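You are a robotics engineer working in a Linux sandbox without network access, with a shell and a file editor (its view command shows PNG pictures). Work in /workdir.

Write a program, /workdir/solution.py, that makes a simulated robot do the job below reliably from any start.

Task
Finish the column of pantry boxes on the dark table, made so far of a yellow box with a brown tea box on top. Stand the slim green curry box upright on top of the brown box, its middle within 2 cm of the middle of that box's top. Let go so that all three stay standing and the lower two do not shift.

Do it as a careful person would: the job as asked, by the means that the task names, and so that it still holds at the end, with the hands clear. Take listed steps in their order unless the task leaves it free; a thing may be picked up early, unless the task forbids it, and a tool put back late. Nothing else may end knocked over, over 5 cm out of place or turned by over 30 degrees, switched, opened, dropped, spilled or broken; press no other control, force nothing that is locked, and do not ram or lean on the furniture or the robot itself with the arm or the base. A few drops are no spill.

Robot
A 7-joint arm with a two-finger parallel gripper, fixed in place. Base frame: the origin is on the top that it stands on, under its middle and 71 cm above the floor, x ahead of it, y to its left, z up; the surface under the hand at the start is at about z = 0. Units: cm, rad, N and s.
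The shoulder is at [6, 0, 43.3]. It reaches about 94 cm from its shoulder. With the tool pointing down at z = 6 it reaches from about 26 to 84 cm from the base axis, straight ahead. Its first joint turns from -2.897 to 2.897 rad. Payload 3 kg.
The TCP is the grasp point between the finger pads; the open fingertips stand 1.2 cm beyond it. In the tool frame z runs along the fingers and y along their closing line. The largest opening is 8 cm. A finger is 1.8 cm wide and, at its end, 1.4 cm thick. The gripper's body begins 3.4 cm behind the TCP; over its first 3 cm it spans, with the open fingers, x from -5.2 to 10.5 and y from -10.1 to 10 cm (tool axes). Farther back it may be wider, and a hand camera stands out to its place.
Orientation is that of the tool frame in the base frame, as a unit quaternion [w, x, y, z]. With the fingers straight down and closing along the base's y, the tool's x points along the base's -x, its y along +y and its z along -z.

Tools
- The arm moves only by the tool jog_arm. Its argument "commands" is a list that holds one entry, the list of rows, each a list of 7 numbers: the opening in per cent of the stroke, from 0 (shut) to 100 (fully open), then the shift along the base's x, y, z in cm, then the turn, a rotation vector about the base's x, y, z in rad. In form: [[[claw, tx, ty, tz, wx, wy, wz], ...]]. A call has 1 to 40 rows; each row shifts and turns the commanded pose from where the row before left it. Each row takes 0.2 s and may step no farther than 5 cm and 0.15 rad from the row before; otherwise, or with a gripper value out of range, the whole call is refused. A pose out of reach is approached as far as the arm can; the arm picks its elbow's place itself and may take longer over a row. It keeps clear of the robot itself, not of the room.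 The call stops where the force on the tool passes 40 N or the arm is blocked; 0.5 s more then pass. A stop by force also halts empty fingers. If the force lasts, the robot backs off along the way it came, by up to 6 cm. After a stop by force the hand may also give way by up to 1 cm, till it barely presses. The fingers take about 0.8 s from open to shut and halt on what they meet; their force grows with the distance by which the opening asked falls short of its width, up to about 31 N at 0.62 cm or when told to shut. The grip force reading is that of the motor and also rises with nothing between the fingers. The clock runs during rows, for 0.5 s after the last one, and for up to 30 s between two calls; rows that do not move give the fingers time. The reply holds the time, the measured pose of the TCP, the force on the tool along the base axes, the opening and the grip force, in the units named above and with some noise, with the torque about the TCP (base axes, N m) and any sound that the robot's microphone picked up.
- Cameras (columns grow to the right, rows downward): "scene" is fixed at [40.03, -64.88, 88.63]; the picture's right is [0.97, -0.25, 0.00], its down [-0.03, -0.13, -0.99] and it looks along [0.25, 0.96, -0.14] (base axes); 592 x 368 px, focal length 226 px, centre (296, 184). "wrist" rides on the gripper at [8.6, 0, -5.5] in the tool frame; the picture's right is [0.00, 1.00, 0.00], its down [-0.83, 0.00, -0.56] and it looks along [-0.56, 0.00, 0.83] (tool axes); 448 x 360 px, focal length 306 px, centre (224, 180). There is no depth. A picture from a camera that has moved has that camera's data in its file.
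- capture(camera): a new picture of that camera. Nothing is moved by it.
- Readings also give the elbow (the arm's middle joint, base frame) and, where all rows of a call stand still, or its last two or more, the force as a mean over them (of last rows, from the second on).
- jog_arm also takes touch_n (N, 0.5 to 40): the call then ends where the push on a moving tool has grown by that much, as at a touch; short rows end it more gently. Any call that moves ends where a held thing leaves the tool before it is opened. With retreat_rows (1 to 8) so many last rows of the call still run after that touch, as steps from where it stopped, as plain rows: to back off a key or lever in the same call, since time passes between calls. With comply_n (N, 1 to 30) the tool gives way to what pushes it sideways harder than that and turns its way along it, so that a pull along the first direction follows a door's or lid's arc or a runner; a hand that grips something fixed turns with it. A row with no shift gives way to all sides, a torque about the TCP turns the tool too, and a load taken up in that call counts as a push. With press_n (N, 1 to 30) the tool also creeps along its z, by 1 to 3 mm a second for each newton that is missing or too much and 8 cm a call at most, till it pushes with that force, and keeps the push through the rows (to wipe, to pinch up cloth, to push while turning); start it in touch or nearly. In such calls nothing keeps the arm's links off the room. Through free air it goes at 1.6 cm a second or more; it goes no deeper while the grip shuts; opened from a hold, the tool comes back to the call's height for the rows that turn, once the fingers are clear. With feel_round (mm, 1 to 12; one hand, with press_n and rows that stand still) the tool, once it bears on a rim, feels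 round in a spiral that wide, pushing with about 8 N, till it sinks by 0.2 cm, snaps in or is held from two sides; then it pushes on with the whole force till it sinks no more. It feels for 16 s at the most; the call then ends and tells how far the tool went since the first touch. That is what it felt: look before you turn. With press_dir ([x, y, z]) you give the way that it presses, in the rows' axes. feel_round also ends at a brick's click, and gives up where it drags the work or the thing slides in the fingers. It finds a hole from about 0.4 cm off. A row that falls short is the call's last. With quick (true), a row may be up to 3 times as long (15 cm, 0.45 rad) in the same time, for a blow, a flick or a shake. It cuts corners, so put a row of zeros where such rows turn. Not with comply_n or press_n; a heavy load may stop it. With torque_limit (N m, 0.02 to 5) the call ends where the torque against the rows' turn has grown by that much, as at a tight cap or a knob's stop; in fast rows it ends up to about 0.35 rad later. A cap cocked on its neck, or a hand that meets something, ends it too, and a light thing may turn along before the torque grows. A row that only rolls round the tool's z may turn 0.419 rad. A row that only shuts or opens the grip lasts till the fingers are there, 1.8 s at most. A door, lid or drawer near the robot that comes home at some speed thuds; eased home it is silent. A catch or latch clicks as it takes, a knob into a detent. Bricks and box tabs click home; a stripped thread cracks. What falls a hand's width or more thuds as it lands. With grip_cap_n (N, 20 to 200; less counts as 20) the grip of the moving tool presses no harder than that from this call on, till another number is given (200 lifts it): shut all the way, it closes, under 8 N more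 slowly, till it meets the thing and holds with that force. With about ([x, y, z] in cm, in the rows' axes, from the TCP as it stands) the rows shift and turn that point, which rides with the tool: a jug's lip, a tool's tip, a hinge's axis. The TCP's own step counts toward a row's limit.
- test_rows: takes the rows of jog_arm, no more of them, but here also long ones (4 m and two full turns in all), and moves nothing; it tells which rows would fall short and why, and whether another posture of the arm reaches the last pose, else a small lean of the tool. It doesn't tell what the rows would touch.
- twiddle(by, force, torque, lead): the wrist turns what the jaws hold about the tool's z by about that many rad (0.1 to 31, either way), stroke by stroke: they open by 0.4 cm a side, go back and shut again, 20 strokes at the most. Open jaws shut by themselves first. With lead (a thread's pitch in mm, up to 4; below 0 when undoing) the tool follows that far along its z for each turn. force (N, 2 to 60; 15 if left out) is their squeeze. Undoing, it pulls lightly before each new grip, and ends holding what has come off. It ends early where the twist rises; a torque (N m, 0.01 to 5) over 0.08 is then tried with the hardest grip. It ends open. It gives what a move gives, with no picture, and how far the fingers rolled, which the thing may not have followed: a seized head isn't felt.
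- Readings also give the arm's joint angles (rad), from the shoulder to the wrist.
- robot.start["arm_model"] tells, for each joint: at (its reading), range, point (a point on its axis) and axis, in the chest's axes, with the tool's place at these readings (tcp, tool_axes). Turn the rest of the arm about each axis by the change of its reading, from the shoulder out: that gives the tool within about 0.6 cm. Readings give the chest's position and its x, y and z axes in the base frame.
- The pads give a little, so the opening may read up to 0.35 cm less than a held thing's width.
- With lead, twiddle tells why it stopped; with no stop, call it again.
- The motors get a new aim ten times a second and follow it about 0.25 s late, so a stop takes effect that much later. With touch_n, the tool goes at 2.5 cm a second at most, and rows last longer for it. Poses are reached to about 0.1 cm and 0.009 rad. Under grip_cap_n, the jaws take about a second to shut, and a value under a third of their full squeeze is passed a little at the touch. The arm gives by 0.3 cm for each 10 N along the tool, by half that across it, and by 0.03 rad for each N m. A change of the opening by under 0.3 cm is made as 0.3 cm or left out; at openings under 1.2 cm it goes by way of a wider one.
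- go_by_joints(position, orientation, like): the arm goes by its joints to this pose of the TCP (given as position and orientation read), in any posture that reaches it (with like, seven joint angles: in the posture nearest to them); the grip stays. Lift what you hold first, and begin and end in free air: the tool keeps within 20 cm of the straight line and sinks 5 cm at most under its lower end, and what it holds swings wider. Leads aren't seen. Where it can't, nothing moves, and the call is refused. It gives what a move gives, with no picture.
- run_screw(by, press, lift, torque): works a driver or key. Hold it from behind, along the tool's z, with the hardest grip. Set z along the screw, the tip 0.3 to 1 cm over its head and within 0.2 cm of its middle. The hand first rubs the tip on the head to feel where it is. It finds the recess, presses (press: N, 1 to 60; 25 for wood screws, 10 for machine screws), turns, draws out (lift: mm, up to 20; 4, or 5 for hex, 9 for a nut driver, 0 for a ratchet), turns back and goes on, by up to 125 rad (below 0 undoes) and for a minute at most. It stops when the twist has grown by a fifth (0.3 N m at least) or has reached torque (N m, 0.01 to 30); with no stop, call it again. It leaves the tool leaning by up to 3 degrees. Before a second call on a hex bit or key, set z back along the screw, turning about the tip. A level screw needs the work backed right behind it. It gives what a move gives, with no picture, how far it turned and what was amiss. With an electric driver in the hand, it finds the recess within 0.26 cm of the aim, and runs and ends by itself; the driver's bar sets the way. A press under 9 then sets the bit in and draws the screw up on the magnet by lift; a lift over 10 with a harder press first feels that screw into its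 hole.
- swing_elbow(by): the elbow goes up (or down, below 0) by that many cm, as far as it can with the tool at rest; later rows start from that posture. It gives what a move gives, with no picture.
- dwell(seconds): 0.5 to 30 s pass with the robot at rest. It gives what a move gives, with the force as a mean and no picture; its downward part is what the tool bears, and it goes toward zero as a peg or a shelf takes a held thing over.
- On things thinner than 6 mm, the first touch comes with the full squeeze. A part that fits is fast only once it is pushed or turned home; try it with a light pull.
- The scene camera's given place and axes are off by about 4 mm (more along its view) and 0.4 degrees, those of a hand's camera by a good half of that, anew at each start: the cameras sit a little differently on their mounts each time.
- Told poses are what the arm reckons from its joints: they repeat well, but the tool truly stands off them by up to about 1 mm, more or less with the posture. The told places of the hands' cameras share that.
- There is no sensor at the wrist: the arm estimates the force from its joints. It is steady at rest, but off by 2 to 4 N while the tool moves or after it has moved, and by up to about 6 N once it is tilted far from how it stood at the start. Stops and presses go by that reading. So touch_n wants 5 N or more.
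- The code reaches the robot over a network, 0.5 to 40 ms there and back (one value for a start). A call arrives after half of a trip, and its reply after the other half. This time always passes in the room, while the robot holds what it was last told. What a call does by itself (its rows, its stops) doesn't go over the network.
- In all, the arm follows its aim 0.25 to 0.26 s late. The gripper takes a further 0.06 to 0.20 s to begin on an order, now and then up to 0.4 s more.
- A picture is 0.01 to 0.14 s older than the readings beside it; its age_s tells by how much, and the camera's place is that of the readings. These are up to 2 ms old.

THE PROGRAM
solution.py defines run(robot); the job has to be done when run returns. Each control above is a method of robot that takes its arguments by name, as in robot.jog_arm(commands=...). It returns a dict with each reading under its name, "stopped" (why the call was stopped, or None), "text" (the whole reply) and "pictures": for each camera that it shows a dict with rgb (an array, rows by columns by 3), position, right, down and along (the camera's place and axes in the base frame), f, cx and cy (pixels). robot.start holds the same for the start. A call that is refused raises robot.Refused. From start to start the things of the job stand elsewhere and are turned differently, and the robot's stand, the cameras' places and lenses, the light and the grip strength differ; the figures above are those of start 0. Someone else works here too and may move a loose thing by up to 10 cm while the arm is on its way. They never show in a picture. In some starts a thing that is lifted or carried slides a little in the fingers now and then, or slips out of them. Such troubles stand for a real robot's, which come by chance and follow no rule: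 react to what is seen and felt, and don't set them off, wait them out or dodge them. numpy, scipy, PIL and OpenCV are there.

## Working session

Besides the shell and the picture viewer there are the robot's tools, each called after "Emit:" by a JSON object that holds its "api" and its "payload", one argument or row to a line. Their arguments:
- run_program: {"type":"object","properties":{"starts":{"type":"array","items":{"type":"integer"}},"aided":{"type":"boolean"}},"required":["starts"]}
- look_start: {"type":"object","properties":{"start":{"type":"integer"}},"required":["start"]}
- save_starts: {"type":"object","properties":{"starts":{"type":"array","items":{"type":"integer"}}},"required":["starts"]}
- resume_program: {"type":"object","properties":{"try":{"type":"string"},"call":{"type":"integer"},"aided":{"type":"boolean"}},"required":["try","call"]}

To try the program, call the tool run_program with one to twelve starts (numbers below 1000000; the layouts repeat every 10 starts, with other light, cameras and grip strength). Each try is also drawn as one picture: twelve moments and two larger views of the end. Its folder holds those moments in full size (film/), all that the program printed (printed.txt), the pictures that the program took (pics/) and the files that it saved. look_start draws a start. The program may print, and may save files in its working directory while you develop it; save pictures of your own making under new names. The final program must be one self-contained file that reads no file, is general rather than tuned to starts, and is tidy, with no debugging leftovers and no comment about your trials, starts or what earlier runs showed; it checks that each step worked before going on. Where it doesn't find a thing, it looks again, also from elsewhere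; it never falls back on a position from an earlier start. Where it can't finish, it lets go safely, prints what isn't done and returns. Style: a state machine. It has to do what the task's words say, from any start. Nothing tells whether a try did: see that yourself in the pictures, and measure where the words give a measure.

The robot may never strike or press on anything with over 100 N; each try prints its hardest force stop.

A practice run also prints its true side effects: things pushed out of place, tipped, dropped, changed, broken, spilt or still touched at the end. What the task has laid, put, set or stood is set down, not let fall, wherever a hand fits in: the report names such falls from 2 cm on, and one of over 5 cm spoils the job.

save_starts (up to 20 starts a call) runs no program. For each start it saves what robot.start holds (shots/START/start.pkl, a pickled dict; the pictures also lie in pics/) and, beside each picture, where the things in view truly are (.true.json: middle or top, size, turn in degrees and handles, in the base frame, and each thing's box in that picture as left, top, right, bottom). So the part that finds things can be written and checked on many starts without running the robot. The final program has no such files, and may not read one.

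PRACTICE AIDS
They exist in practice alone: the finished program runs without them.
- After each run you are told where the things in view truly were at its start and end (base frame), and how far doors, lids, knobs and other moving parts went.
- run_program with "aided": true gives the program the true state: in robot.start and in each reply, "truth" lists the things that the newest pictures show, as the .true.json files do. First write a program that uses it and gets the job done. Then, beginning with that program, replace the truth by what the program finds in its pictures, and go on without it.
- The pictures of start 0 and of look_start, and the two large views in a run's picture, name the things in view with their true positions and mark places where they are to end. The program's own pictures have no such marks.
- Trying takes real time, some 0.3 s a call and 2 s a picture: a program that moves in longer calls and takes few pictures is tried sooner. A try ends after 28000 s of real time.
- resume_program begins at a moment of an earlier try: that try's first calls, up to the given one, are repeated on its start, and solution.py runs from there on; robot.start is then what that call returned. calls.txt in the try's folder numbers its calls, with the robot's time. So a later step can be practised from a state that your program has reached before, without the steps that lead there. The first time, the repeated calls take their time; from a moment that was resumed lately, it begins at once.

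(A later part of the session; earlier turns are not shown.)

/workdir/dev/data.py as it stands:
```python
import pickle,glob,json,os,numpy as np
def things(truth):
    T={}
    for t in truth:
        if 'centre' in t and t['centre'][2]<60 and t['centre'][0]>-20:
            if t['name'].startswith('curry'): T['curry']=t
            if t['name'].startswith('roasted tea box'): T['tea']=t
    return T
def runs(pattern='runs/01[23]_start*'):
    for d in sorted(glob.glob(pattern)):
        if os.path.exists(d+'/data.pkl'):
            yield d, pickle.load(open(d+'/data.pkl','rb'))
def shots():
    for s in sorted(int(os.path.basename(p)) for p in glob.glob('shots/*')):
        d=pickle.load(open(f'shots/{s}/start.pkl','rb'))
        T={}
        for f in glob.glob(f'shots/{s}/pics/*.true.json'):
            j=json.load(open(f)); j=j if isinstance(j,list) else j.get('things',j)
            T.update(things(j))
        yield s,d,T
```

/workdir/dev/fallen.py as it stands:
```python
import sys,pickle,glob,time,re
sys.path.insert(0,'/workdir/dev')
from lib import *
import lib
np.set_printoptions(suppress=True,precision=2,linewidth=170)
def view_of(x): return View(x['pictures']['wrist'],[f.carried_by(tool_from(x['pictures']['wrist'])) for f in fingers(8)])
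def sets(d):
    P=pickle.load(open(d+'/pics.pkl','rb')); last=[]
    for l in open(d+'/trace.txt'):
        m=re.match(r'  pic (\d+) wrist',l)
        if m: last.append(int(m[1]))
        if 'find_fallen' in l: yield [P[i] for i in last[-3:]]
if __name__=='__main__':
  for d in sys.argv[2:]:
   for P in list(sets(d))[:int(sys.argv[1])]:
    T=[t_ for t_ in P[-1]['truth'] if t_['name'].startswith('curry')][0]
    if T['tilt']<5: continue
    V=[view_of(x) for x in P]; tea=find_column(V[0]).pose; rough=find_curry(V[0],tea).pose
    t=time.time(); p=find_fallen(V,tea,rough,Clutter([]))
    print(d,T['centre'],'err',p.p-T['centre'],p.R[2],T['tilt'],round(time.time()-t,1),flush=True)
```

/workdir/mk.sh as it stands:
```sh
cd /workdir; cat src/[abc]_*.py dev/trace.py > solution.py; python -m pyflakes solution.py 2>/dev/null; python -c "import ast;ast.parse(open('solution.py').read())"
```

```bash
cd /workdir; cat dev/trace.py dev/drop.py dev/cap.py dev/t3.sh dev/t2.sh; ls runs | tail -30
```

```text
import pickle as _pickle
_LOG = []
def _fmt(s):
    if s is None: return 'None'
    rv = np.degrees(Rotation.from_matrix(s.pose.R).as_rotvec())
    return f"{s.pose.p} rot{rv.round()} c{s.colours:.2f} e{s.edges:.2f} v{s.in_view:.2f}"
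def _wrap(name):
    f = globals()[name]
    def g(*a, **k):
        r = f(*a, **k); _LOG.append(f"   {name} {_fmt(r)}"); return r
    globals()[name] = g
for _n in ('find_curry', 'find_column', 'find_held', 'follow_curry'): _wrap(_n)
def _state(name):
    f = getattr(Job, name)
    def g(self, *a, **k):
        _LOG.append(f"{name} t={self.arm.reading['clock']} tcp={self.arm.pose.p} gap={self.arm.gap} j={self.arm.joints}")
        return f(self, *a, **k)
    g.__name__ = name
    setattr(Job, name, g)
for _n in [n for n in 'survey approach take lift carry place verify put_back back_off inspect turn_over tip_up edge_in twist_off let_go release push'.split() if hasattr(Job, n)]: _state(_n)
_ff = find_fallen
def find_fallen(*a):
    r = _ff(*a); _LOG.append(f"   find_fallen {r.p} top{r.R[:,2]} front{r.R[:,1]}"); return r
_pl = Righting.plan
def _p(self, lay):
    r = _pl(self, lay)
    _LOG.append(f"   PLAN {r and (r.grasp.on_box.p, r.grasp.on_box.R[:,2], r.grasp.tip, 'goal', r.goal.p, r.goal.R[:,2], r.goal.R[:,1], r.rise, r.start, r.end)}".replace('array',''))
    return r
Righting.plan = _p
_dr = Righting.push
def _d(self):
    r = _dr(self); _LOG.append(f"   PUSH {r and (r[0][2].p, r[0][3].p, r[0][2].R[:,2], r[1])}".replace('array','')); return r
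Righting.push = _d
_jog = Arm.jog
def _j(self, rows, **o):
    r = _jog(self, rows, **o)
    import sys
    if sys._getframe(2).f_code.co_name in ('edge_in','push','twist_off'): _LOG.append(f"    jog {self.pose.p} y{self.pose.R[:,1]*100} F={self.reading['wrist_force']} M={self.reading['moment']} g={self.gap}")
    if not r: _LOG.append(f"   STOP {self.pose.p} F={self.reading['wrist_force']} {str(self.reading['stopped'] or self.reading['text'][-250:])[:150]}")
    return r
Arm.jog = _j
class _Spy:
    def __init__(self, robot): self._r = robot
    def __getattr__(self, n): return getattr(self._r, n)
    def capture(self, **k):
        x = self._r.capture(**k)
        t = [f"{t['centre']} yaw{t['yaw']} tilt{t['tilt']}" for t in x.get('truth', []) if t['name'].startswith('curry')]
        _LOG.append(f"  pic {len(_PICS)} {k['camera']} {t}"); _PICS.append(x)
        return x
_PICS = []
def run(robot):
    np.set_printoptions(suppress=True, precision=2, linewidth=200)
    try: Job(_Spy(robot)).run()
    finally:
        open('trace.txt', 'w').write('\n'.join(_LOG) + '\n'); _pickle.dump(_PICS, open('pics.pkl', 'wb'))


_carry = Job.carry
def _dropping(self):
    if self.visits["carry"] > 1 or self.visits["back_off"]:
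        return _carry(self)
    arm = self.arm
    rng = np.random.default_rng(int(abs(self.curry.p[0] * 1e4 + self.tea.p[1] * 1e3)))
    way = sweep(arm.pose, *carry_route(arm.pose, self.hold, self.plan.goal, self.tea))
    load = np.vstack([HAND, Box(self.hold, CURRY).skin(2.0)])
    for _ in range(200):
        k, a = int(rng.integers(1, len(way) * 2 // 3)), rng.uniform(0, 6.28)
        end = way[k].turned(0.42 * np.array([np.cos(a), np.sin(a), 0]), way[k].p)
        if clearance(load, sweep(way[k], end), column_of(self.tea)) > 1.5 and np.cos(a - np.pi / 2) < 0.3 - 0 * k: break
    _LOG.append(f"   DROP at {k} of {len(way)} {a:.1f}")
    arm.move(*way[1:k + 1], end, step=2.5)
    arm.grip(4.5)
    raise Dropped
_dropping.__name__ = "carry"
Job.carry = _dropping


_approach0, _survey0 = Job.approach, Job.survey
def _capped_approach(self):
    if self.visits["back_off"] and is_upright(self.curry):
        print("DEV: upright again"); return None
    return _approach0(self)
def _capped_survey(self):
    if self.arm.reading["clock"] > 600:
        print("DEV: time cap"); return None
    return _survey0(self)
_capped_approach.__name__, _capped_survey.__name__ = "approach", "survey"
Job.approach, Job.survey = _capped_approach, _capped_survey
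sh dev/t2.sh $1 ${2:-150} | awk '/^twist_off/{tw=1; n=0; print; next} /^[a-z]/{ if(tw && last) print "   ...("n" cycles) " last; tw=0; last=""} { if(tw){ if($0 ~ /pic/) {last=$0}; if($0 ~ /find_held/) n++; if ($0 ~ /STOP/) print substr($0,1,110)} else print}' | grep -v "follow_curry\|touch$"
grep -v "^  pic.*scene\|find_column\|^    jog\|find_curry" runs/$1/trace.txt | sed 's/stopped in row.*as much as was asked.*/touch/; s/ j=\[.*//; s/wrist //' | sed -n '/DROP\|^back_off/,$p' | awk '/^  pic/{ if ($0 ~ /\[\]/) {next}; k=$3$4$5$6$7; if (k==last) next; last=k } {print}' | grep -v "^inspect\|^lift\|^release" | tr -s ' ' | cut -c1-${2:-150}
067_start220
068_start218
069_start122
069_start124
069_start129
069_start130
069_start131
069_start132
069_start133
069_start36
070_start134
070_start135
070_start136
070_start137
070_start138
070_start139
070_start140
070_start141
070_start142
070_start143
071_start130
071_start144
071_start145
071_start146
071_start147
071_start148
071_start150
071_start151
071_start153
071_start155
```

```bash
cd /workdir; cp -r src src_v6; sh mk.sh; sed -n 15,26p runs/071_start153/calls.txt | cut -c1-160
```

```text
15 23.3 s capture
16 25.4 s jog_arm
17 25.5 s capture
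18 28.1 s jog_arm
19 29.2 s jog_arm
20 30.5 s jog_arm
21 32.4 s jog_arm
22 32.4 s capture
23 34.9 s go_by_joints
24 36.2 s go_by_joints
25 37.1 s jog_arm
26 37.2 s capture
```

Emit:
{"api": "resume_program", "payload": {
  "try": "071_start153",
  "call": 21,
  "aided": true
}}

```text
start 153: the program ran to its end; ended at 156 s after 85 calls; force stops 0; side effects: none; picture: runs/072_start153/film.png
truly, at the start (base frame, cm): curry roux box middle [22.7, 62.3, 8.0], turned 180.0 degrees; roasted tea box middle [30.0, 50.0, 21.0], turned 180.0 degrees; rice cooker cancel key middle [-13.6, 34.8, 16.8], slid to -0.0 (shut 0.0, open 0.2)
truly, at the end (base frame, cm): curry roux box middle [30.0, 49.9, 35.0], turned -179.0 degrees; roasted tea box middle [29.9, 49.8, 21.0], turned -178.0 degrees
truly, parts that move: rice cooker cancel key slides from 0 (shut) to 2 (open) mm: -0 at the start, -0 to -0 on the way, -0 at the end; hot water unlock key slides from 0 (shut) to 2 (open) mm: -0 at the start, -0 to -0 on the way, -0 at the end; hot water key slides from 0 (shut) to 2 (open) mm: -0 at the start, -0 to -0 on the way, -0 at the end; dumpling press leaf turns from 0 (shut) to 180 (open) degrees: -0 at the start, -0 to -0 on the way, -0 at the end
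Done: the curry box stands on the brown box, 0.1 cm from the middle of its top.
```

```bash
cd /workdir; sh dev/t2.sh 072_start153 | head -60; grep -v "^  pic.*scene\|find_column\|^    jog" runs/072_start153/trace.txt | cut -c1-170 | head -70
```

```text
survey t=32.4 tcp=[21.1  63.51 36.01] gap=7.98 j=[ 1.52  0.55 -0.12  1.46 -0.27  1.4  -1.65]
   find_curry [25.65 55.74  8.  ] rot[  0.   0. 159.] c0.59 e0.64 v1.00
  pic 1 wrist ['[25.6, 57.3, 7.8] yaw-175.0 tilt25']
   find_curry [25.17 56.41  8.  ] rot[  -0.   -0. -137.] c0.45 e0.62 v0.94
  pic 2 wrist ['[25.6, 57.3, 7.8] yaw-175.0 tilt25']
   find_curry [24.85 55.73  8.  ] rot[  -0.   -0. -139.] c0.56 e0.61 v0.98
approach t=39.5 tcp=[34.35 55.75 49.91] gap=7.98 j=[ 1.18  0.13 -0.01  1.77 -0.3   1.14 -1.86]
survey t=39.5 tcp=[34.35 55.75 49.91] gap=7.98 j=[ 1.18  0.13 -0.01  1.77 -0.3   1.14 -1.86]
   find_curry [25.91 56.64  1.4 ] rot[-89. -11.  11.] c0.45 e0.53 v0.64
  pic 4 wrist ['[25.6, 57.3, 7.8] yaw-175.0 tilt25']
   find_curry [25.03 56.44  8.  ] rot[  -0.   -0. -136.] c0.45 e0.63 v0.95
  pic 5 wrist ['[25.6, 57.3, 7.8] yaw-175.0 tilt25']
   find_curry [25.21 55.23  8.  ] rot[  -0.   -0. -135.] c0.59 e0.62 v0.90
inspect t=47.1 tcp=[33.57 55.73 49.95] gap=7.98 j=[ 1.17  0.12  0.02  1.78 -0.3   1.14 -1.84]
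  pic 6 wrist ['[25.6, 57.3, 7.8] yaw-175.0 tilt25']
  pic 7 wrist ['[25.6, 57.3, 7.8] yaw-175.0 tilt25']
   find_fallen [25.53 57.35  7.88] top[ 0.05 -0.42  0.9 ] front[-0.07  0.9   0.43]
approach t=59.3 tcp=[31.53 52.36 48.96] gap=7.98 j=[ 1.17  0.08  0.04  1.83 -0.31  1.27 -1.41]
   PLAN (([-2.8,  0. ,  0. ]), ([ 0.97, -0.  , -0.26]), None, 'goal', ([28., 66.,  8.]), ([0., 0., 1.]), ([0., 1., 0.]), 24.0, ([ 1.73,  0.26, -0.05,  2.19, -1.47,  1.32,
  pic 8 wrist ['[25.6, 57.3, 7.8] yaw-175.0 tilt25']
  pic 9 wrist ['[25.6, 57.3, 7.8] yaw-175.0 tilt25']
   follow_curry [25.7  57.45  7.88] rot[25.  2.  6.] c0.91 e0.58 v0.83
take t=78.6 tcp=[22.95 57.04  7.87] gap=4.18 j=[ 1.63  0.95 -0.07  1.88 -1.68  1.22  0.14]
  pic 10 wrist ['[25.6, 57.3, 7.8] yaw-175.0 tilt25']
   find_held [ 0.98 -0.04  2.55] rot[144.  -0. 108.] c0.86 e0.46 v0.84
lift t=80.0 tcp=[22.92 57.07  7.86] gap=2.77 j=[ 1.63  0.95 -0.07  1.88 -1.68  1.21  0.14]
  pic 11 wrist ['[25.4, 57.8, 10.9] yaw-174.0 tilt25']
   find_held [ 0.95 -0.04  2.56] rot[144.  -0. 108.] c0.87 e0.46 v0.84
turn_over t=82.0 tcp=[22.74 57.52 10.9 ] gap=2.77 j=[ 1.63  0.87 -0.06  1.92 -1.67  1.21  0.1 ]
  pic 12 wrist ['[28.0, 66.0, 12.3] yaw180.0 tilt0']
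   find_held [ 1.01 -0.01  2.58] rot[144.  -0. 107.] c0.79 e0.43 v0.84
  pic 13 wrist ['[28.0, 65.9, 8.9] yaw180.0 tilt0']
   find_held [ 0.98 -0.03  2.58] rot[144.  -0. 108.] c0.80 e0.44 v0.84
   STOP [25.21 65.98  8.03] F=[-0.1, -0.9, 1.2] stopped in row 11: the force on the tool changed by as much as was asked; the commanded pose now lies on the row's line, a
  pic 14 wrist ['[27.9, 65.9, 8.0] yaw179.0 tilt0']
   find_held [ 1.02 -0.14  2.36] rot[144.  -0. 108.] c0.77 e0.38 v0.83
release t=96.4 tcp=[25.21 65.98  8.03] gap=2.77 j=[ 1.6   1.18 -0.07  1.36 -1.36  1.29 -0.63]
survey t=102.5 tcp=[19.95 66.01 36.01] gap=4.18 j=[ 1.65  0.59 -0.01  1.67 -1.3   1.45 -0.89]
   find_curry [28.28 65.59  8.  ] rot[ 0.  0. -1.] c0.96 e0.83 v1.00
  pic 16 wrist ['[27.9, 65.9, 8.0] yaw179.0 tilt0']
   find_curry [27.8  66.13  8.  ] rot[0. 0. 0.] c0.89 e0.80 v1.00
inspect t=107.5 tcp=[37.82 57.75 56.39] gap=4.18 j=[ 1.11  0.24  0.04  1.47 -0.29  1.33 -1.94]
  pic 17 wrist ['[27.9, 65.9, 8.0] yaw179.0 tilt0']
  pic 18 wrist ['[27.9, 65.9, 8.0] yaw179.0 tilt0']
   find_fallen [27.89 66.02  8.  ] top[-0.  0.  1.] front[-0.  1. -0.]
approach t=118.6 tcp=[34.19 63.44 48.99] gap=4.18 j=[ 1.26  0.47 -0.04  1.28 -0.28  1.42 -1.47]
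  pic 19 wrist ['[27.9, 65.9, 8.0] yaw179.0 tilt0']
   follow_curry [28.03 66.04  8.  ] rot[-0. -0. -0.] c0.97 e0.81 v1.00
  pic 20 wrist ['[27.9, 65.9, 8.0] yaw179.0 tilt0']
   follow_curry [28.09 65.98  8.  ] rot[-0. -0. -0.] c0.97 e0.75 v1.00
take t=130.6 tcp=[28.09 66.05 13.19] gap=7.98 j=[ 1.2   0.87  0.06  1.56 -0.07  0.72 -1.85]
  pic 21 wrist ['[27.9, 66.0, 8.0] yaw179.0 tilt0']
   find_held [ 0.02 -0.02  5.06] rot[-180.    0.   -0.] c0.94 e0.53 v0.55
lift t=132.1 tcp=[28.09 66.05 13.19] gap=2.77 j=[ 1.2   0.87  0.06  1.56 -0.07  0.72 -1.85]
  pic 22 wrist ['[27.9, 66.4, 11.0] yaw179.0 tilt0']
   find_held [ 0.04 -0.01  5.1 ] rot[-180.    0.   -0.] c0.94 e0.53 v0.55
carry t=134.2 tcp=[28.06 66.44 16.23] gap=2.77 j=[ 1.19  0.82  0.07  1.56 -0.07  0.77 -1.85]
  pic 23 wrist ['[29.8, 49.8, 39.5] yaw-179.0 tilt0']
   find_held [ 0.04 -0.    5.05] rot[-180.    0.   -0.] c0.92 e0.52 v0.54
place t=139.8 tcp=[29.89 49.84 44.65] gap=2.77 j=[ 1.03  0.    0.09  2.02 -0.    1.11 -2.04]
  pic 24 wrist ['[29.9, 49.8, 39.3] yaw-179.0 tilt0']
   find_held [ 0.03 -0.02  5.04] rot[-180.    0.   -0.] c0.91 e0.50 v0.54
  pic 25 wrist ['[29.9, 49.9, 36.1] yaw-179.0 tilt0']
   find_held [ 0.02 -0.01  5.06] rot[-180.    0.   -1.] c0.92 e0.52 v0.54
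   STOP [30.02 49.95 40.2 ] F=[-0.2, 0.5, 1.0] stopped in row 13: the force on the tool changed by as much as was asked; the commanded pose now lies on the row's line, as
  pic 26 wrist ['[29.9, 49.9, 35.0] yaw-179.0 tilt1']
   find_held [ 0.03 -0.01  5.05] rot[-180.    0.   -0.] c0.93 e0.53 v0.54
release t=148.9 tcp=[30.02 49.95 40.2 ] gap=2.77 j=[ 1.03  0.04  0.1   2.09 -0.01  1.   -2.02]
verify t=153.9 tcp=[29.99 49.98 49.62] gap=8.02 j=[ 1.01 -0.02  0.11  1.93 -0.    1.23 -2.03]
  pic 27 wrist ['[30.0, 49.9, 35.0] yaw-179.0 tilt0']
```

Emit:
{"api": "resume_program", "payload": {
  "try": "071_start130",
  "call": 112,
  "aided": true
}}

```text
start 130: the program ran to its end; ended at 1435 s after 654 calls; force stops 0; side effects: curry tipped; curry on the floor; curry was dropped, not set down; picture: runs/073_start130/film.png
truly, at the start (base frame, cm): curry roux box middle [12.0, 65.2, 8.0], turned 180.0 degrees; roasted tea box middle [25.0, 50.0, 21.0], turned 180.0 degrees; rice cooker start key middle [-18.6, 45.2, 16.8], slid to -0.0 (shut 0.0, open 0.2); rice cooker cancel key middle [-18.6, 34.8, 16.8], slid to -0.0 (shut 0.0, open 0.2)
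truly, at the end (base frame, cm): casserole lid middle [32.0, -12.0, 9.8], turned 180.0 degrees
truly, parts that move: rice cooker start key slides from 0 (shut) to 2 (open) mm: -0 at the start, -0 to -0 on the way, -0 at the end; rice cooker cancel key slides from 0 (shut) to 2 (open) mm: -0 at the start, -0 to -0 on the way, -0 at the end; dumpling press leaf turns from 0 (shut) to 180 (open) degrees: -0 at the start, -0 to -0 on the way, -0 at the end
The curry box slipped out of the fingers.
The curry box slipped out of the fingers.
The curry box slipped out of the fingers.
The curry box slipped out of the fingers.
The curry box slipped out of the fingers.
Not done: the curry box is not standing on the column, because the curry box cannot be found.
```

```bash
cd /workdir; grep -v "^  pic.*scene\|find_column\|^    jog\|find_curry\|follow_curry" runs/073_start130/trace.txt | sed 's/stopped in row.*as much as was asked.*/touch/; s/ j=\[.*//; s/wrist //' | awk '/^twist_off/{tw=1; n=0; print; next} /^[a-z]/{ if(tw && last) print "   ...("n" cycles) " last; tw=0; last=""} { if(tw){ if($0 ~ /pic/) {last=$0}; if($0 ~ /find_held/) n++; if ($0 ~ /STOP/) print substr($0,1,110)} else print}' | awk '/^  pic/{ if ($0 ~ /\[\]/) {next}; k=$3$4$5$6$7; if (k==last) next; last=k } {print}' | grep -v "^inspect\|^release\|touch$" | tr -s ' ' | cut -c1-150 | head -190
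```

```text
survey t=221.8 tcp=[16.07 57.79 36.01] gap=8.0
 pic 1 ['[13.6, 47.7, 1.4] yaw168.0 tilt90']
 find_fallen [13.58 47.64 1.4 ] top[-0.21 -0.98 0. ] front[-0. 0. 1.]
approach t=244.5 tcp=[20.58 45.29 49.05] gap=8.0
 PLAN None
push t=244.5 tcp=[20.58 45.29 49.05] gap=8.0
 PUSH (([15.74, 58.68, 2.36]), ([13.63, 48.91, 2.36]), ([ 0.38, -0.66, -0.64]), ([ 1.58, 0.73, -0.02, 1.21, -0.42, 1.96, -0.54]))
survey t=278.1 tcp=[15.74 58.7 36.06] gap=8.0
 pic 7 ['[10.4, 56.1, 1.4] yaw170.0 tilt90']
 find_fallen [10.41 56.09 1.4 ] top[-0.17 -0.99 -0. ] front[ 0. -0. 1.]
approach t=294.1 tcp=[17.37 55.31 48.96] gap=8.0
 PLAN (([-0. , 0.69, -2.84]), ([-0. , -0.97, 0.26]), ([-0.9, 4. , 1.2]), 'goal', ([20. , 70. , 1.4]), ([-0.94, -0.34, 0. ]), ([0., 0., 1.]), 9.0, ([1.
edge_in t=311.6 tcp=[11.48 59.9 7.49] gap=8.0
 pic 12 ['[10.8, 56.0, 1.4] yaw168.0 tilt90']
take t=341.4 tcp=[11.86 58.58 1.99] gap=8.0
 pic 13 ['[11.3, 55.9, 1.4] yaw167.0 tilt90']
 find_held [ 2.6 -0.17 1.14] rot[-58. 58. -76.] c0.67 e0.28 v0.52
lift t=342.5 tcp=[11.85 58.52 1.95] gap=8.0
 pic 14 ['[10.9, 56.0, 4.2] yaw167.0 tilt90']
 find_held [ 2.59 -0.17 1.15] rot[-58. 58. -76.] c0.69 e0.27 v0.52
turn_over t=344.7 tcp=[11.43 58.6 4.76] gap=8.0
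 pic 15 ['[20.1, 70.1, 5.9] yaw110.0 tilt90']
 find_held [ 2.43 -0.34 1.24] rot[-58. 58. -76.] c0.65 e0.28 v0.54
 pic 16 ['[19.9, 70.3, 2.6] yaw110.0 tilt89']
 find_held [ 2.51 -0.3 1.22] rot[-58. 58. -76.] c0.66 e0.27 v0.54
 pic 17 ['[19.9, 70.3, 1.5] yaw110.0 tilt89']
 find_held [ 2.51 -0.34 1.23] rot[-58. 58. -76.] c0.65 e0.28 v0.54
twist_off t=358.8 tcp=[22.43 71.25 2.01] gap=8.0
 ...(9 cycles) pic 26 ['[17.8, 69.5, 1.4] yaw110.0 tilt90']
survey t=415.8 tcp=[25.96 72.28 35.99] gap=8.0
 pic 28 ['[17.8, 69.5, 1.4] yaw110.0 tilt90']
 find_fallen [17.83 69.53 1.4 ] top[-0.94 -0.35 -0. ] front[-0. -0. 1.]
approach t=434.6 tcp=[24.82 68.26 49. ] gap=8.0
 PLAN (([0. , 0.69, 6.24]), ([ 0. , -0.97, -0.26]), ([0.9, 4. , 1.2]), 'goal', ([22., 68., 8.]), ([0., 0., 1.]), ([-1., 0., 0.]), 16.0, ([ 1.57, 0.39,
edge_in t=454.0 tcp=[10.51 66.39 7.33] gap=8.0
 pic 33 ['[18.0, 69.1, 1.4] yaw113.0 tilt90']
take t=483.1 tcp=[12.49 66.43 2.05] gap=8.0
 pic 34 ['[18.3, 69.0, 1.4] yaw114.0 tilt90']
 find_held [-5.64 -0.24 2.23] rot[-81. 81. -61.] c0.77 e0.38 v0.83
lift t=484.3 tcp=[12.5 66.42 2.05] gap=8.0
 pic 35 ['[18.1, 69.4, 4.4] yaw114.0 tilt90']
 find_held [-5.71 -0.24 2.24] rot[-81. 81. -61.] c0.70 e0.42 v0.81
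turn_over t=486.5 tcp=[12.36 66.88 5.01] gap=8.0
 STOP [21.35 67.81 24.64] F=[-1.2, -0.4, -2.1] stopped in row 3: the held thing left the tool; the commanded pose is now the measured one
back_off t=495.7 tcp=[21.35 67.81 24.64] gap=0.0
survey t=498.9 tcp=[21.31 67.8 36. ] gap=8.0
 pic 37 ['[27.5, 68.1, 1.4] yaw-89.0 tilt90']
 find_fallen [27.46 68.14 1.4 ] top[ 1. 0.03 -0. ] front[ 0. -0. 1.]
approach t=516.2 tcp=[34.11 65.95 49.04] gap=8.0
 PLAN (([ 0. , 0.69, -0.56]), ([ 0. , -0.97, -0.26]), ([-0.9, -4. , 1.2]), 'goal', ([14. , 68. , 1.4]), ([1. , 0.03, 0. ]), ([0., 0., 1.]), 9.0, ([ 1.
edge_in t=549.7 tcp=[28.06 67.78 7.44] gap=8.0
 pic 42 ['[27.5, 68.3, 1.4] yaw-89.0 tilt90']
take t=577.9 tcp=[26.64 68.76 2.12] gap=8.0
 pic 43 ['[27.5, 68.7, 1.4] yaw-89.0 tilt90']
 find_held [-0.77 -0.25 0.35] rot[-80. -80. 61.] c0.78 e0.47 v0.71
lift t=579.1 tcp=[26.65 68.75 2.12] gap=8.0
 pic 44 ['[27.5, 69.2, 4.4] yaw-89.0 tilt90']
 find_held [-0.78 -0.22 0.37] rot[-80. -80. 61.] c0.76 e0.45 v0.71
turn_over t=581.1 tcp=[26.67 69.17 5.12] gap=8.0
 pic 45 ['[14.2, 68.2, 5.7] yaw-88.0 tilt90']
 find_held [-0.77 -0.24 0.34] rot[-80. -80. 61.] c0.75 e0.46 v0.71
 pic 46 ['[14.2, 68.2, 2.4] yaw-88.0 tilt90']
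 find_held [-0.78 -0.23 0.32] rot[-80. -80. 61.] c0.82 e0.47 v0.71
 pic 47 ['[14.2, 68.2, 1.5] yaw-88.0 tilt90']
 find_held [-0.77 -0.23 0.34] rot[-80. -80. 61.] c0.82 e0.48 v0.71
twist_off t=593.5 tcp=[13.32 68.22 2.18] gap=8.0
 ...(10 cycles) pic 57 ['[15.3, 68.2, 1.4] yaw-89.0 tilt90']
survey t=643.1 tcp=[17.89 68.49 36.07] gap=8.0
 pic 59 ['[15.3, 68.2, 1.4] yaw-89.0 tilt90']
 find_fallen [15.4 68.19 1.4 ] top[1. 0.02 0. ] front[-0. -0. 1.]
approach t=662.2 tcp=[22.3 67.09 48.99] gap=8.0
 PLAN (([0. , 0.79, 6.62]), ([ 0. , -0.87, -0.5 ]), ([-0.9, -4. , 1.2]), 'goal', ([22., 74., 8.]), ([0., 0., 1.]), ([-1., 0., 0.]), 16.0, ([ 1.59, 0.8
edge_in t=679.5 tcp=[24.47 68.06 6.85] gap=8.0
take t=710.1 tcp=[21.67 68.92 2.05] gap=8.0
 pic 65 ['[15.1, 68.5, 1.4] yaw-87.0 tilt90']
 find_held [ 5.61 -0.19 3.73] rot[-90. -90. 53.] c0.72 e0.25 v0.53
lift t=711.2 tcp=[21.58 68.85 2.03] gap=8.0
 pic 66 ['[15.0, 69.0, 4.4] yaw-87.0 tilt90']
 find_held [ 5.61 -0.21 3.72] rot[-90. -90. 53.] c0.73 e0.23 v0.53
turn_over t=713.1 tcp=[21.42 69.32 5. ] gap=8.0
back_off t=719.3 tcp=[23.92 67.83 21.94] gap=4.19
survey t=722.8 tcp=[24.08 67.73 35.95] gap=7.96
 pic 68 ['[30.6, 60.6, 1.4] yaw-99.0 tilt90']
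 find_fallen [30.64 60.61 1.4 ] top[ 0.99 -0.16 0. ] front[-0. -0. 1.]
approach t=742.6 tcp=[36.97 57.92 49.04] gap=7.96
 PLAN (([0. , 1.29, 6.62]), ([ 0. , -0.87, -0.5 ]), ([-0.9, 4. , 1.2]), 'goal', ([22., 76., 8.]), ([0., 0., 1.]), ([ 0.87, -0.5 , 0. ]), 16.0, ([0.89,
edge_in t=764.0 tcp=[39.5 58.79 7.54] gap=7.96
 pic 73 ['[30.4, 60.3, 1.4] yaw-102.0 tilt90']
take t=793.2 tcp=[36.39 58.47 2.66] gap=8.0
 pic 74 ['[30.2, 60.0, 1.4] yaw-104.0 tilt90']
 find_held [ 5.25 -0.23 4.28] rot[-89. -90. 54.] c0.75 e0.34 v0.57
lift t=794.3 tcp=[36.37 58.45 2.65] gap=8.0
 pic 75 ['[30.3, 60.5, 4.3] yaw-105.0 tilt90']
 find_held [ 5.26 -0.24 4.25] rot[-89. -89. 54.] c0.75 e0.34 v0.56
turn_over t=796.3 tcp=[36.47 58.89 5.58] gap=8.0
back_off t=803.3 tcp=[27.9 70.29 26.09] gap=3.89
survey t=806.6 tcp=[27.83 70.22 35.96] gap=7.96
 pic 77 ['[14.3, 73.3, 1.4] yaw5.0 tilt90']
 find_fallen [14.35 73.31 1.4 ] top[-0.08 1. 0. ] front[ 0. -0. 1.]
approach t=822.8 tcp=[21.37 72.4 49.01] gap=7.96
 PLAN (([ 0. , 0.69, -2.84]), ([ 0. , -0.97, 0.26]), ([0.9, 4. , 1.2]), 'goal', ([16. , 70. , 1.4]), ([-1. , -0.08, 0. ]), ([0., 0., 1.]), 9.0, ([ 2.0
edge_in t=845.9 tcp=[15.08 68.88 7.39] gap=7.96
 pic 82 ['[14.8, 73.4, 1.4] yaw7.0 tilt90']
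take t=875.3 tcp=[15.66 70.64 2.11] gap=8.0
 pic 83 ['[15.2, 73.8, 1.4] yaw8.0 tilt90']
 find_held [-2.69 -0.19 1.35] rot[-59. -59. 76.] c0.95 e0.50 v0.89
lift t=876.5 tcp=[15.66 70.65 2.09] gap=8.0
 pic 84 ['[15.1, 74.2, 4.3] yaw8.0 tilt90']
 find_held [-2.7 -0.17 1.34] rot[-58. -59. 76.] c0.95 e0.53 v0.89
turn_over t=878.4 tcp=[15.51 71.06 5.04] gap=8.0
 pic 85 ['[15.9, 69.8, 5.8] yaw95.0 tilt90']
 find_held [-2.71 -0.14 1.4 ] rot[-58. -58. 76.] c0.92 e0.52 v0.90
 pic 86 ['[15.8, 69.8, 2.5] yaw95.0 tilt90']
 find_held [-2.7 -0.18 1.36] rot[-58. -58. 76.] c0.92 e0.51 v0.90
 pic 87 ['[15.8, 69.8, 1.4] yaw95.0 tilt90']
 find_held [-2.7 -0.17 1.39] rot[-58. -58. 76.] c0.92 e0.47 v0.90
twist_off t=893.3 tcp=[18.95 70.08 2.12] gap=8.0
 ...(9 cycles) pic 96 ['[14.1, 69.7, 1.4] yaw95.0 tilt90']
survey t=940.3 tcp=[22.94 70.43 35.99] gap=8.0
 pic 98 ['[14.1, 69.7, 1.4] yaw95.0 tilt90']
 find_fallen [14.12 69.74 1.4 ] top[-1. -0.09 -0. ] front[-0. 0. 1.]
approach t=955.9 tcp=[21.23 68.74 49.01] gap=8.0
 PLAN (([0. , 0.69, 6.24]), ([ 0. , -0.97, -0.26]), ([0.9, 4. , 1.2]), 'goal', ([18., 64., 8.]), ([0., 0., 1.]), ([-1., 0., 0.]), 16.0, ([ 1.64, 0.5 ,
edge_in t=972.6 tcp=[ 6.17 68.58 7.27] gap=8.0
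 pic 103 ['[14.2, 69.3, 1.4] yaw97.0 tilt90']
take t=1002.5 tcp=[ 8.16 68.08 2.22] gap=8.0
 pic 104 ['[14.4, 69.0, 1.4] yaw99.0 tilt90']
 find_held [-5.65 -0.24 2.29] rot[-80. 80. -62.] c0.77 e0.37 v0.83
lift t=1003.6 tcp=[ 8.17 68.08 2.19] gap=8.0
 pic 105 ['[14.2, 69.3, 4.3] yaw99.0 tilt90']
 find_held [-5.68 -0.29 2.29] rot[-80. 80. -62.] c0.79 e0.43 v0.83
turn_over t=1005.8 tcp=[ 7.96 68.4 5.03] gap=8.0
 pic 106 ['[23.8, 63.6, 15.7] yaw-90.0 tilt59']
 find_held [ 3.81 -0.72 6.76] rot[ 120. -120. -14.] c0.53 e0.40 v0.97
 STOP [16.36 63.71 18.52] F=[-0.6, -0.7, -1.7] stopped in row 40: the held thing left the tool; the commanded pose is now the measured one
back_off t=1034.4 tcp=[16.36 63.71 18.52] gap=3.75
survey t=1037.8 tcp=[16.34 63.7 36. ] gap=8.0
 pic 108 ['[23.7, 63.8, 1.4] yaw-90.0 tilt90']
 find_fallen [23.78 63.84 1.4 ] top[ 1. -0. 0.] front[-0. -0. 1.]
approach t=1054.8 tcp=[30.49 61.8 49.04] gap=8.0
 PLAN (([-0. , 0.79, -6.62]), ([-0. , -0.87, 0.5 ]), ([-0.9, 4. , 1.2]), 'goal', ([18. , 64. , 1.4]), ([0.87, 0.5 , 0. ]), ([0., 0., 1.]), 9.0, ([ 1.6
edge_in t=1078.9 tcp=[14.6 64.06 6.89] gap=8.0
 pic 113 ['[23.8, 64.2, 1.4] yaw-92.0 tilt90']
take t=1109.0 tcp=[17.57 64.99 2.04] gap=8.0
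 pic 114 ['[23.9, 64.6, 1.4] yaw-93.0 tilt90']
 find_held [ 5.41 -0.14 3.58] rot[-47. 47. -81.] c0.71 e0.34 v0.54
lift t=1110.2 tcp=[17.57 64.99 2.04] gap=8.0
 STOP [17.61 65.42 5.05] F=[-1.5, -2.4, -4.3] stopped in row 5: the held thing left the tool; the commanded pose is now the measured one
back_off t=1112.3 tcp=[17.61 65.42 5.05] gap=6.04
survey t=1116.6 tcp=[17.57 65.38 35.95] gap=7.96
 pic 116 ['[23.5, 65.1, 1.4] yaw-93.0 tilt90']
 find_fallen [23.56 65.07 1.4 ] top[ 1. -0.06 -0. ] front[0. 0. 1.]
approach t=1130.9 tcp=[30.27 63.17 49.05] gap=7.96
 PLAN (([-0. , 0.79, 0.18]), ([-0. , -0.87, 0.5 ]), ([-0.9, -4. , 1.2]), 'goal', ([22. , 68. , 1.4]), ([-1. , 0.06, 0. ]), ([0., 0., 1.]), 24.0, ([ 2.
edge_in t=1169.6 tcp=[21.12 65.58 6.89] gap=7.96
 pic 121 ['[23.5, 65.0, 1.4] yaw-93.0 tilt90']
take t=1196.9 tcp=[23.7 64.48 2.29] gap=8.0
 pic 122 ['[23.5, 64.5, 1.4] yaw-93.0 tilt90']
 find_held [-0.36 -0.15 0.57] rot[-46. 46. -81.] c0.74 e0.33 v0.60
lift t=1198.5 tcp=[23.69 64.5 2.27] gap=8.0
 pic 123 ['[23.5, 64.9, 4.1] yaw-93.0 tilt90']
 find_held [-0.48 -0.14 0.68] rot[-47. 47. -81.] c0.75 e0.33 v0.62
turn_over t=1200.4 tcp=[23.7 64.93 5.13] gap=8.0
 pic 124 ['[22.1, 68.1, 5.7] yaw87.0 tilt90']
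 find_held [-0.47 -0.23 0.66] rot[-47. 47. -81.] c0.74 e0.35 v0.61
 pic 125 ['[22.1, 68.2, 2.5] yaw86.0 tilt91']
 find_held [-0.44 -0.23 0.69] rot[-47. 47. -81.] c0.77 e0.36 v0.61
 pic 126 ['[22.2, 68.3, 1.4] yaw87.0 tilt90']
 find_held [-0.47 -0.22 0.67] rot[-47. 47. -81.] c0.77 e0.36 v0.61
twist_off t=1220.0 tcp=[21.95 68.29 2.43] gap=8.0
 ...(8 cycles) pic 134 ['[19.9, 68.2, 1.4] yaw88.0 tilt90']
survey t=1259.7 tcp=[27.03 68.1 35.99] gap=8.0
 pic 136 ['[19.9, 68.2, 1.4] yaw88.0 tilt90']
 find_fallen [19.99 68.19 1.4 ] top[-1. 0.04 -0. ] front[-0. 0. 1.]
approach t=1277.9 tcp=[26.86 66.66 49.03] gap=8.0
 PLAN (([0. , 0.69, 6.24]), ([ 0. , -0.97, -0.26]), ([0.9, 4. , 1.2]), 'goal', ([24., 66., 8.]), ([0., 0., 1.]), ([-1., 0., 0.]), 16.0, ([ 1.55, 0.49,
edge_in t=1298.5 tcp=[11.93 68.21 7.5 ] gap=8.0
 pic 141 ['[20.0, 67.8, 1.4] yaw90.0 tilt90']
take t=1327.5 tcp=[13.8 67.31 2.15] gap=8.0
 pic 142 ['[20.2, 67.5, 1.4] yaw92.0 tilt90']
 find_held [-5.66 -0.28 2.24] rot[-80. 80. -61.] c0.82 e0.38 v0.83
lift t=1328.6 tcp=[13.81 67.31 2.12] gap=8.0
 pic 143 ['[20.0, 67.9, 4.3] yaw92.0 tilt90']
 find_held [-5.76 -0.25 2.3 ] rot[-80. 81. -61.] c0.80 e0.43 v0.81
turn_over t=1330.7 tcp=[13.67 67.69 5.08] gap=8.0
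 pic 144 ['[23.9, 65.7, 12.3] yaw-90.0 tilt0']
 find_held [-5.78 -0.18 2.27] rot[-80. 80. -62.] c0.69 e0.40 v0.80
 pic 145 ['[24.0, 65.8, 8.9] yaw-90.0 tilt0']
 find_held [-5.79 -0.16 2.28] rot[-80. 80. -62.] c0.70 e0.41 v0.80
 pic 146 ['[24.0, 65.9, 8.0] yaw-90.0 tilt0']
```

View /workdir/runs/073_start130/film.png

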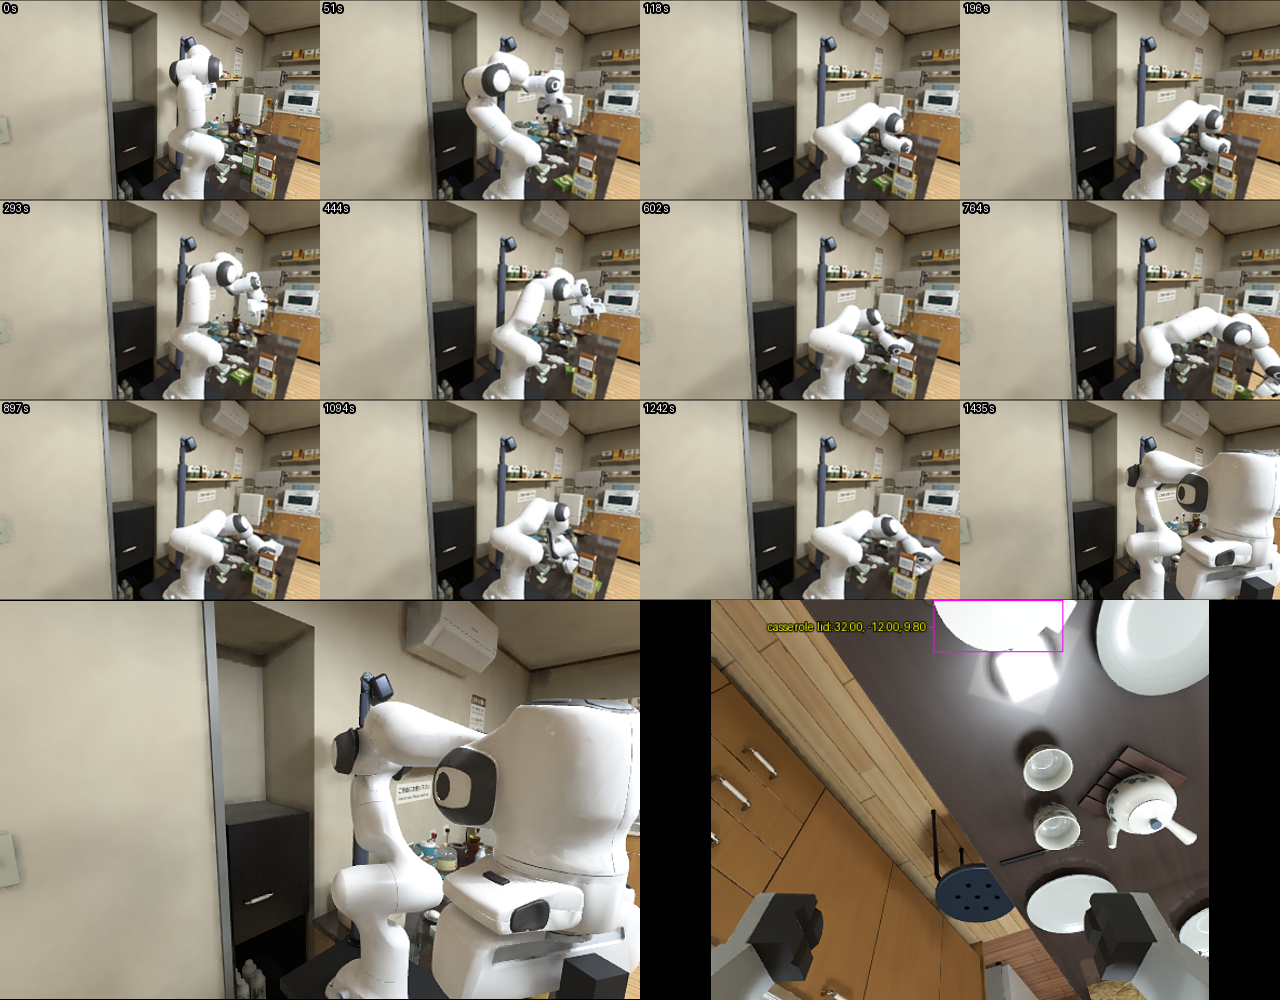

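```bash
cd /workdir; awk '/^turn_over t=1330/{p=1} p' runs/073_start130/trace.txt | grep -v "^  pic.*scene\|find_column\|find_curry" | sed 's/stopped in row.*as much as was asked.*/touch/; s/ j=\[.*//; s/wrist //' | tr -s ' ' | cut -c1-170 | head -70; grep -n "" runs/073_start130/calls.txt | tail -70 | head -50 | tr '\n' ';'
```

```text
turn_over t=1330.7 tcp=[13.67 67.69 5.08] gap=8.0
 pic 144 ['[23.9, 65.7, 12.3] yaw-90.0 tilt0']
 find_held [-5.78 -0.18 2.27] rot[-80. 80. -62.] c0.69 e0.40 v0.80
 pic 145 ['[24.0, 65.8, 8.9] yaw-90.0 tilt0']
 find_held [-5.79 -0.16 2.28] rot[-80. 80. -62.] c0.70 e0.41 v0.80
 STOP [23.31 65.91 14.41] F=[-2.1, -0.9, -2.0] touch
 pic 146 ['[24.0, 65.9, 8.0] yaw-90.0 tilt0']
 find_held [-5.78 -0.17 2.27] rot[-80. 80. -62.] c0.70 e0.40 v0.79
release t=1347.8 tcp=[23.31 65.91 14.41] gap=8.0
twist_off t=1349.4 tcp=[23.23 65.81 14.39] gap=8.0
 jog [23.27 65.74 14.7 ] y[ -0.48 -100. -0.37] F=[-1.3, 1.1, -3.9] M=[0.06, -0.43, 0.21] g=8.0
 pic 147 ['[23.8, 65.7, 8.0] yaw-90.0 tilt0']
 find_held [-6.04 -0.22 2.29] rot[-81. 81. -61.] c0.73 e0.37 v0.78
 jog [23.35 65.84 14.95] y[ -0.72 -100. -0.05] F=[-2.8, -2.3, -0.7] M=[0.02, -0.36, 0.37] g=8.0
 pic 148 ['[24.0, 65.8, 8.0] yaw-90.0 tilt0']
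 find_held [-6.31 -0.18 2.38] rot[-80. 80. -62.] c0.75 e0.36 v0.78
 jog [23.3 65.82 15.32] y[ -0.63 -100. -0.49] F=[-3.5, -0.5, -2.6] M=[-0.03, -0.48, 0.47] g=8.0
 pic 149 ['[23.7, 65.8, 8.0] yaw-90.0 tilt0']
 find_held [-6.57 -0.2 2.48] rot[-82. 82. -60.] c0.74 e0.35 v0.77
 jog [23.34 65.8 15.48] y[ -0.48 -100. -0.36] F=[-3.7, -0.6, -3.2] M=[0.0, -0.6, 0.33] g=8.0
 pic 150 ['[23.7, 65.8, 8.0] yaw-90.0 tilt0']
 find_held [-0.95 -0.19 6.15] rot[-115. 115. -23.] c0.57 e0.31 v0.84
 jog [24.31 65.79 14.81] y[ -0.48 -100. -0.37] F=[-3.2, 0.0, 0.9] M=[0.08, -0.26, 0.55] g=8.0
survey t=1373.7 tcp=[18.97 65.76 36.11] gap=8.0
 pic 152 ['[80.5, 75.9, -66.9] yaw129.0 tilt90']
 pic 153 ['[80.9, 75.5, -67.0] yaw129.0 tilt90']
 pic 154 ['[80.9, 75.5, -67.0] yaw129.0 tilt90']
 pic 155 ['[80.9, 75.5, -67.0] yaw129.0 tilt90']
 pic 156 ['[80.9, 75.5, -67.0] yaw129.0 tilt90']
 pic 157 ['[80.9, 75.5, -67.0] yaw129.0 tilt90']
 pic 158 ['[80.9, 75.5, -67.0] yaw129.0 tilt90']
 pic 159 ['[80.9, 75.5, -67.0] yaw129.0 tilt90']
 pic 160 ['[80.9, 75.5, -67.0] yaw129.0 tilt90']
 pic 161 ['[80.9, 75.5, -67.0] yaw129.0 tilt90']
let_go t=1432.7 tcp=[ 36.2 -19.82 49.03] gap=8.0
697:697 1328.6 s jog_arm;698:698 1328.6 s capture;699:699 1330.7 s jog_arm;700:700 1330.7 s capture;701:701 1333.4 s jog_arm;702:702 1335.3 s go_by_joints;703:703 1337.1 s go_by_joints;704:704 1339.0 s go_by_joints;705:705 1340.9 s jog_arm;706:706 1340.9 s capture;707:707 1344.3 s jog_arm;708:708 1344.3 s capture;709:709 1347.8 s jog_arm;710:710 1347.8 s capture;711:711 1349.4 s jog_arm;712:712 1353.4 s jog_arm;713:713 1353.4 s capture;714:714 1358.0 s jog_arm;715:715 1358.0 s capture;716:716 1362.6 s jog_arm;717:717 1362.6 s capture;718:718 1367.2 s jog_arm;719:719 1367.2 s capture;720:720 1369.7 s jog_arm;721:721 1371.6 s jog_arm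;722:722 1373.7 s jog_arm;723:723 1373.7 s capture;724:724 1376.1 s go_by_joints;725:725 1377.4 s go_by_joints;726:726 1378.7 s go_by_joints;727:727 1379.7 s jog_arm;728:728 1379.7 s capture;729:729 1382.3 s go_by_joints;730:730 1383.2 s jog_arm;731:731 1383.2 s capture;732:732 1386.5 s go_by_joints;733:733 1388.5 s go_by_joints;734:734 1389.5 s jog_arm;735:735 1389.5 s capture;736:736 1392.5 s go_by_joints;737:737 1394.0 s go_by_joints;738:738 1395.5 s go_by_joints;739:739 1396.4 s jog_arm;740:740 1396.4 s capture;741:741 1399.7 s go_by_joints;742:742 1401.3 s go_by_joints;743:743 1402.7 s go_by_joints;744:744 1403.7 s jog_arm;745:745 1403.7 s capture;746:746 1406.2 s go_by_joints;
```

```bash
cd /workdir; cat dev/montage.py dev/evheld2.py dev/showheld.py dev/lib.py; python dev/montage.py runs/073_start130 146,149,150,106
```

```text
import sys,pickle,numpy as np,cv2
d=sys.argv[1]; idx=[int(x) for x in sys.argv[2].split(',')]
P=pickle.load(open(d+'/pics.pkl','rb'))
ims=[]
for i in idx:
    p=P[i]['pictures']; k='wrist' if 'wrist' in p else 'scene'
    im=np.array(p[k]['rgb'],np.uint8); im=cv2.resize(im,(448,360)); im=np.ascontiguousarray(im)
    cv2.putText(im,str(i),(5,20),0,0.7,(255,0,0),2); ims.append(im)
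while len(ims)%3: ims.append(np.zeros_like(ims[0]))
M=np.vstack([np.hstack(ims[i:i+3]) for i in range(0,len(ims),3)])
cv2.imwrite('/tmp/m.png',M[...,::-1])
import sys
args=sys.argv[1:]; sys.argv=['x']
exec(open('/workdir/dev/fallen.py').read().split("if __name__")[0])
for a in args: exec(open(a).read())
from multiprocessing import Pool
D=pickle.load(open('/tmp/held.pkl','rb'))
def one(k):
    r=D[k]; tool=tool_from(r['pic']); V=View(r['pic'],[f.carried_by(tool) for f in fingers(r['gap'])])
    s=find_held(V,tool,Pose(*r['prev'])); b=tool@s.pose; en=np.linalg.norm(b.p-r['centre']); ep=np.linalg.norm((tool@Pose(*r['prev'])).p-r['centre'])
    return en,ep,f"{k} {r['d'][5:]} {r['i']} {r['state']} prior {ep:.1f} new {en:.1f} tilt {np.degrees(np.arccos(np.clip(b.R[2,2],-1,1))):.0f}/{r['tilt']} c{s.colours:.2f} e{s.edges:.2f} v{s.in_view:.2f}"
with Pool(2) as p: R=p.map(one,range(len(D)),4)
for en,ep,t in R:
    if en>0.9: print(t)
E=np.array([r[0] for r in R]); print(len(E),'median',np.median(E),'>0.9',(E>0.9).sum())
import sys
args=sys.argv[1:]; sys.argv=['x']
exec(open('/workdir/dev/fallen.py').read().split("if __name__")[0])
D=pickle.load(open('/tmp/held.pkl','rb')); ims=[]
for k in map(int,args[0].split(',')):
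    r=D[k]; tool=tool_from(r['pic']); V=View(r['pic'],[f.carried_by(tool) for f in fingers(r['gap'])])
    s=find_held(V,tool,Pose(*r['prev']))
    ims.append(np.vstack([draw(r['pic'],V,[Box(tool@s.pose,CURRY)]),np.uint8(255*np.dstack([V.pale*0.6,V.colour['green'],V.hand*0.4]))]))
cv2.imwrite('/tmp/m.png',np.hstack(ims))
import sys,time; sys.path.insert(0,'/workdir/dev')
from data import *
for f in sorted(glob.glob('/workdir/src/[abc]_*.py')): exec(open(f).read())
np.set_printoptions(suppress=True,precision=2,linewidth=170)
def toolpose(r):
    w,x,y,z=r['orientation']; return Pose(r['position'],Rotation.from_quat([x,y,z,w]).as_matrix())
def draw(pic,V,boxes):
    im=pic['rgb'][...,::-1].copy()
    for b in boxes:
        c=V.project(b.corners())
        for i,j in itertools.combinations(range(8),2):
            if bin(i^j).count('1')==1: cv2.line(im,tuple((c[i]*16-8).astype(int)),tuple((c[j]*16-8).astype(int)),(255,0,255) if i&j&1 else (0,0,255),1,cv2.LINE_AA,4)
    return im
class Fake:
    def __init__(s,start): s.start=start
def fake_arm(s=0): return Arm(Fake(pickle.load(open(f'/workdir/shots/{s}/start.pkl','rb'))))
def tool_from(pic):
    cam=Pose(pic['position'],np.transpose([pic[k] for k in ('right','down','along')]))
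    c,s=np.cos(CAMERA_LEAN),np.sin(CAMERA_LEAN)
    return cam@Pose(CAMERA_AT,np.transpose([[0,1,0],[-c,0,-s],[-s,0,c]])).inverse()
```

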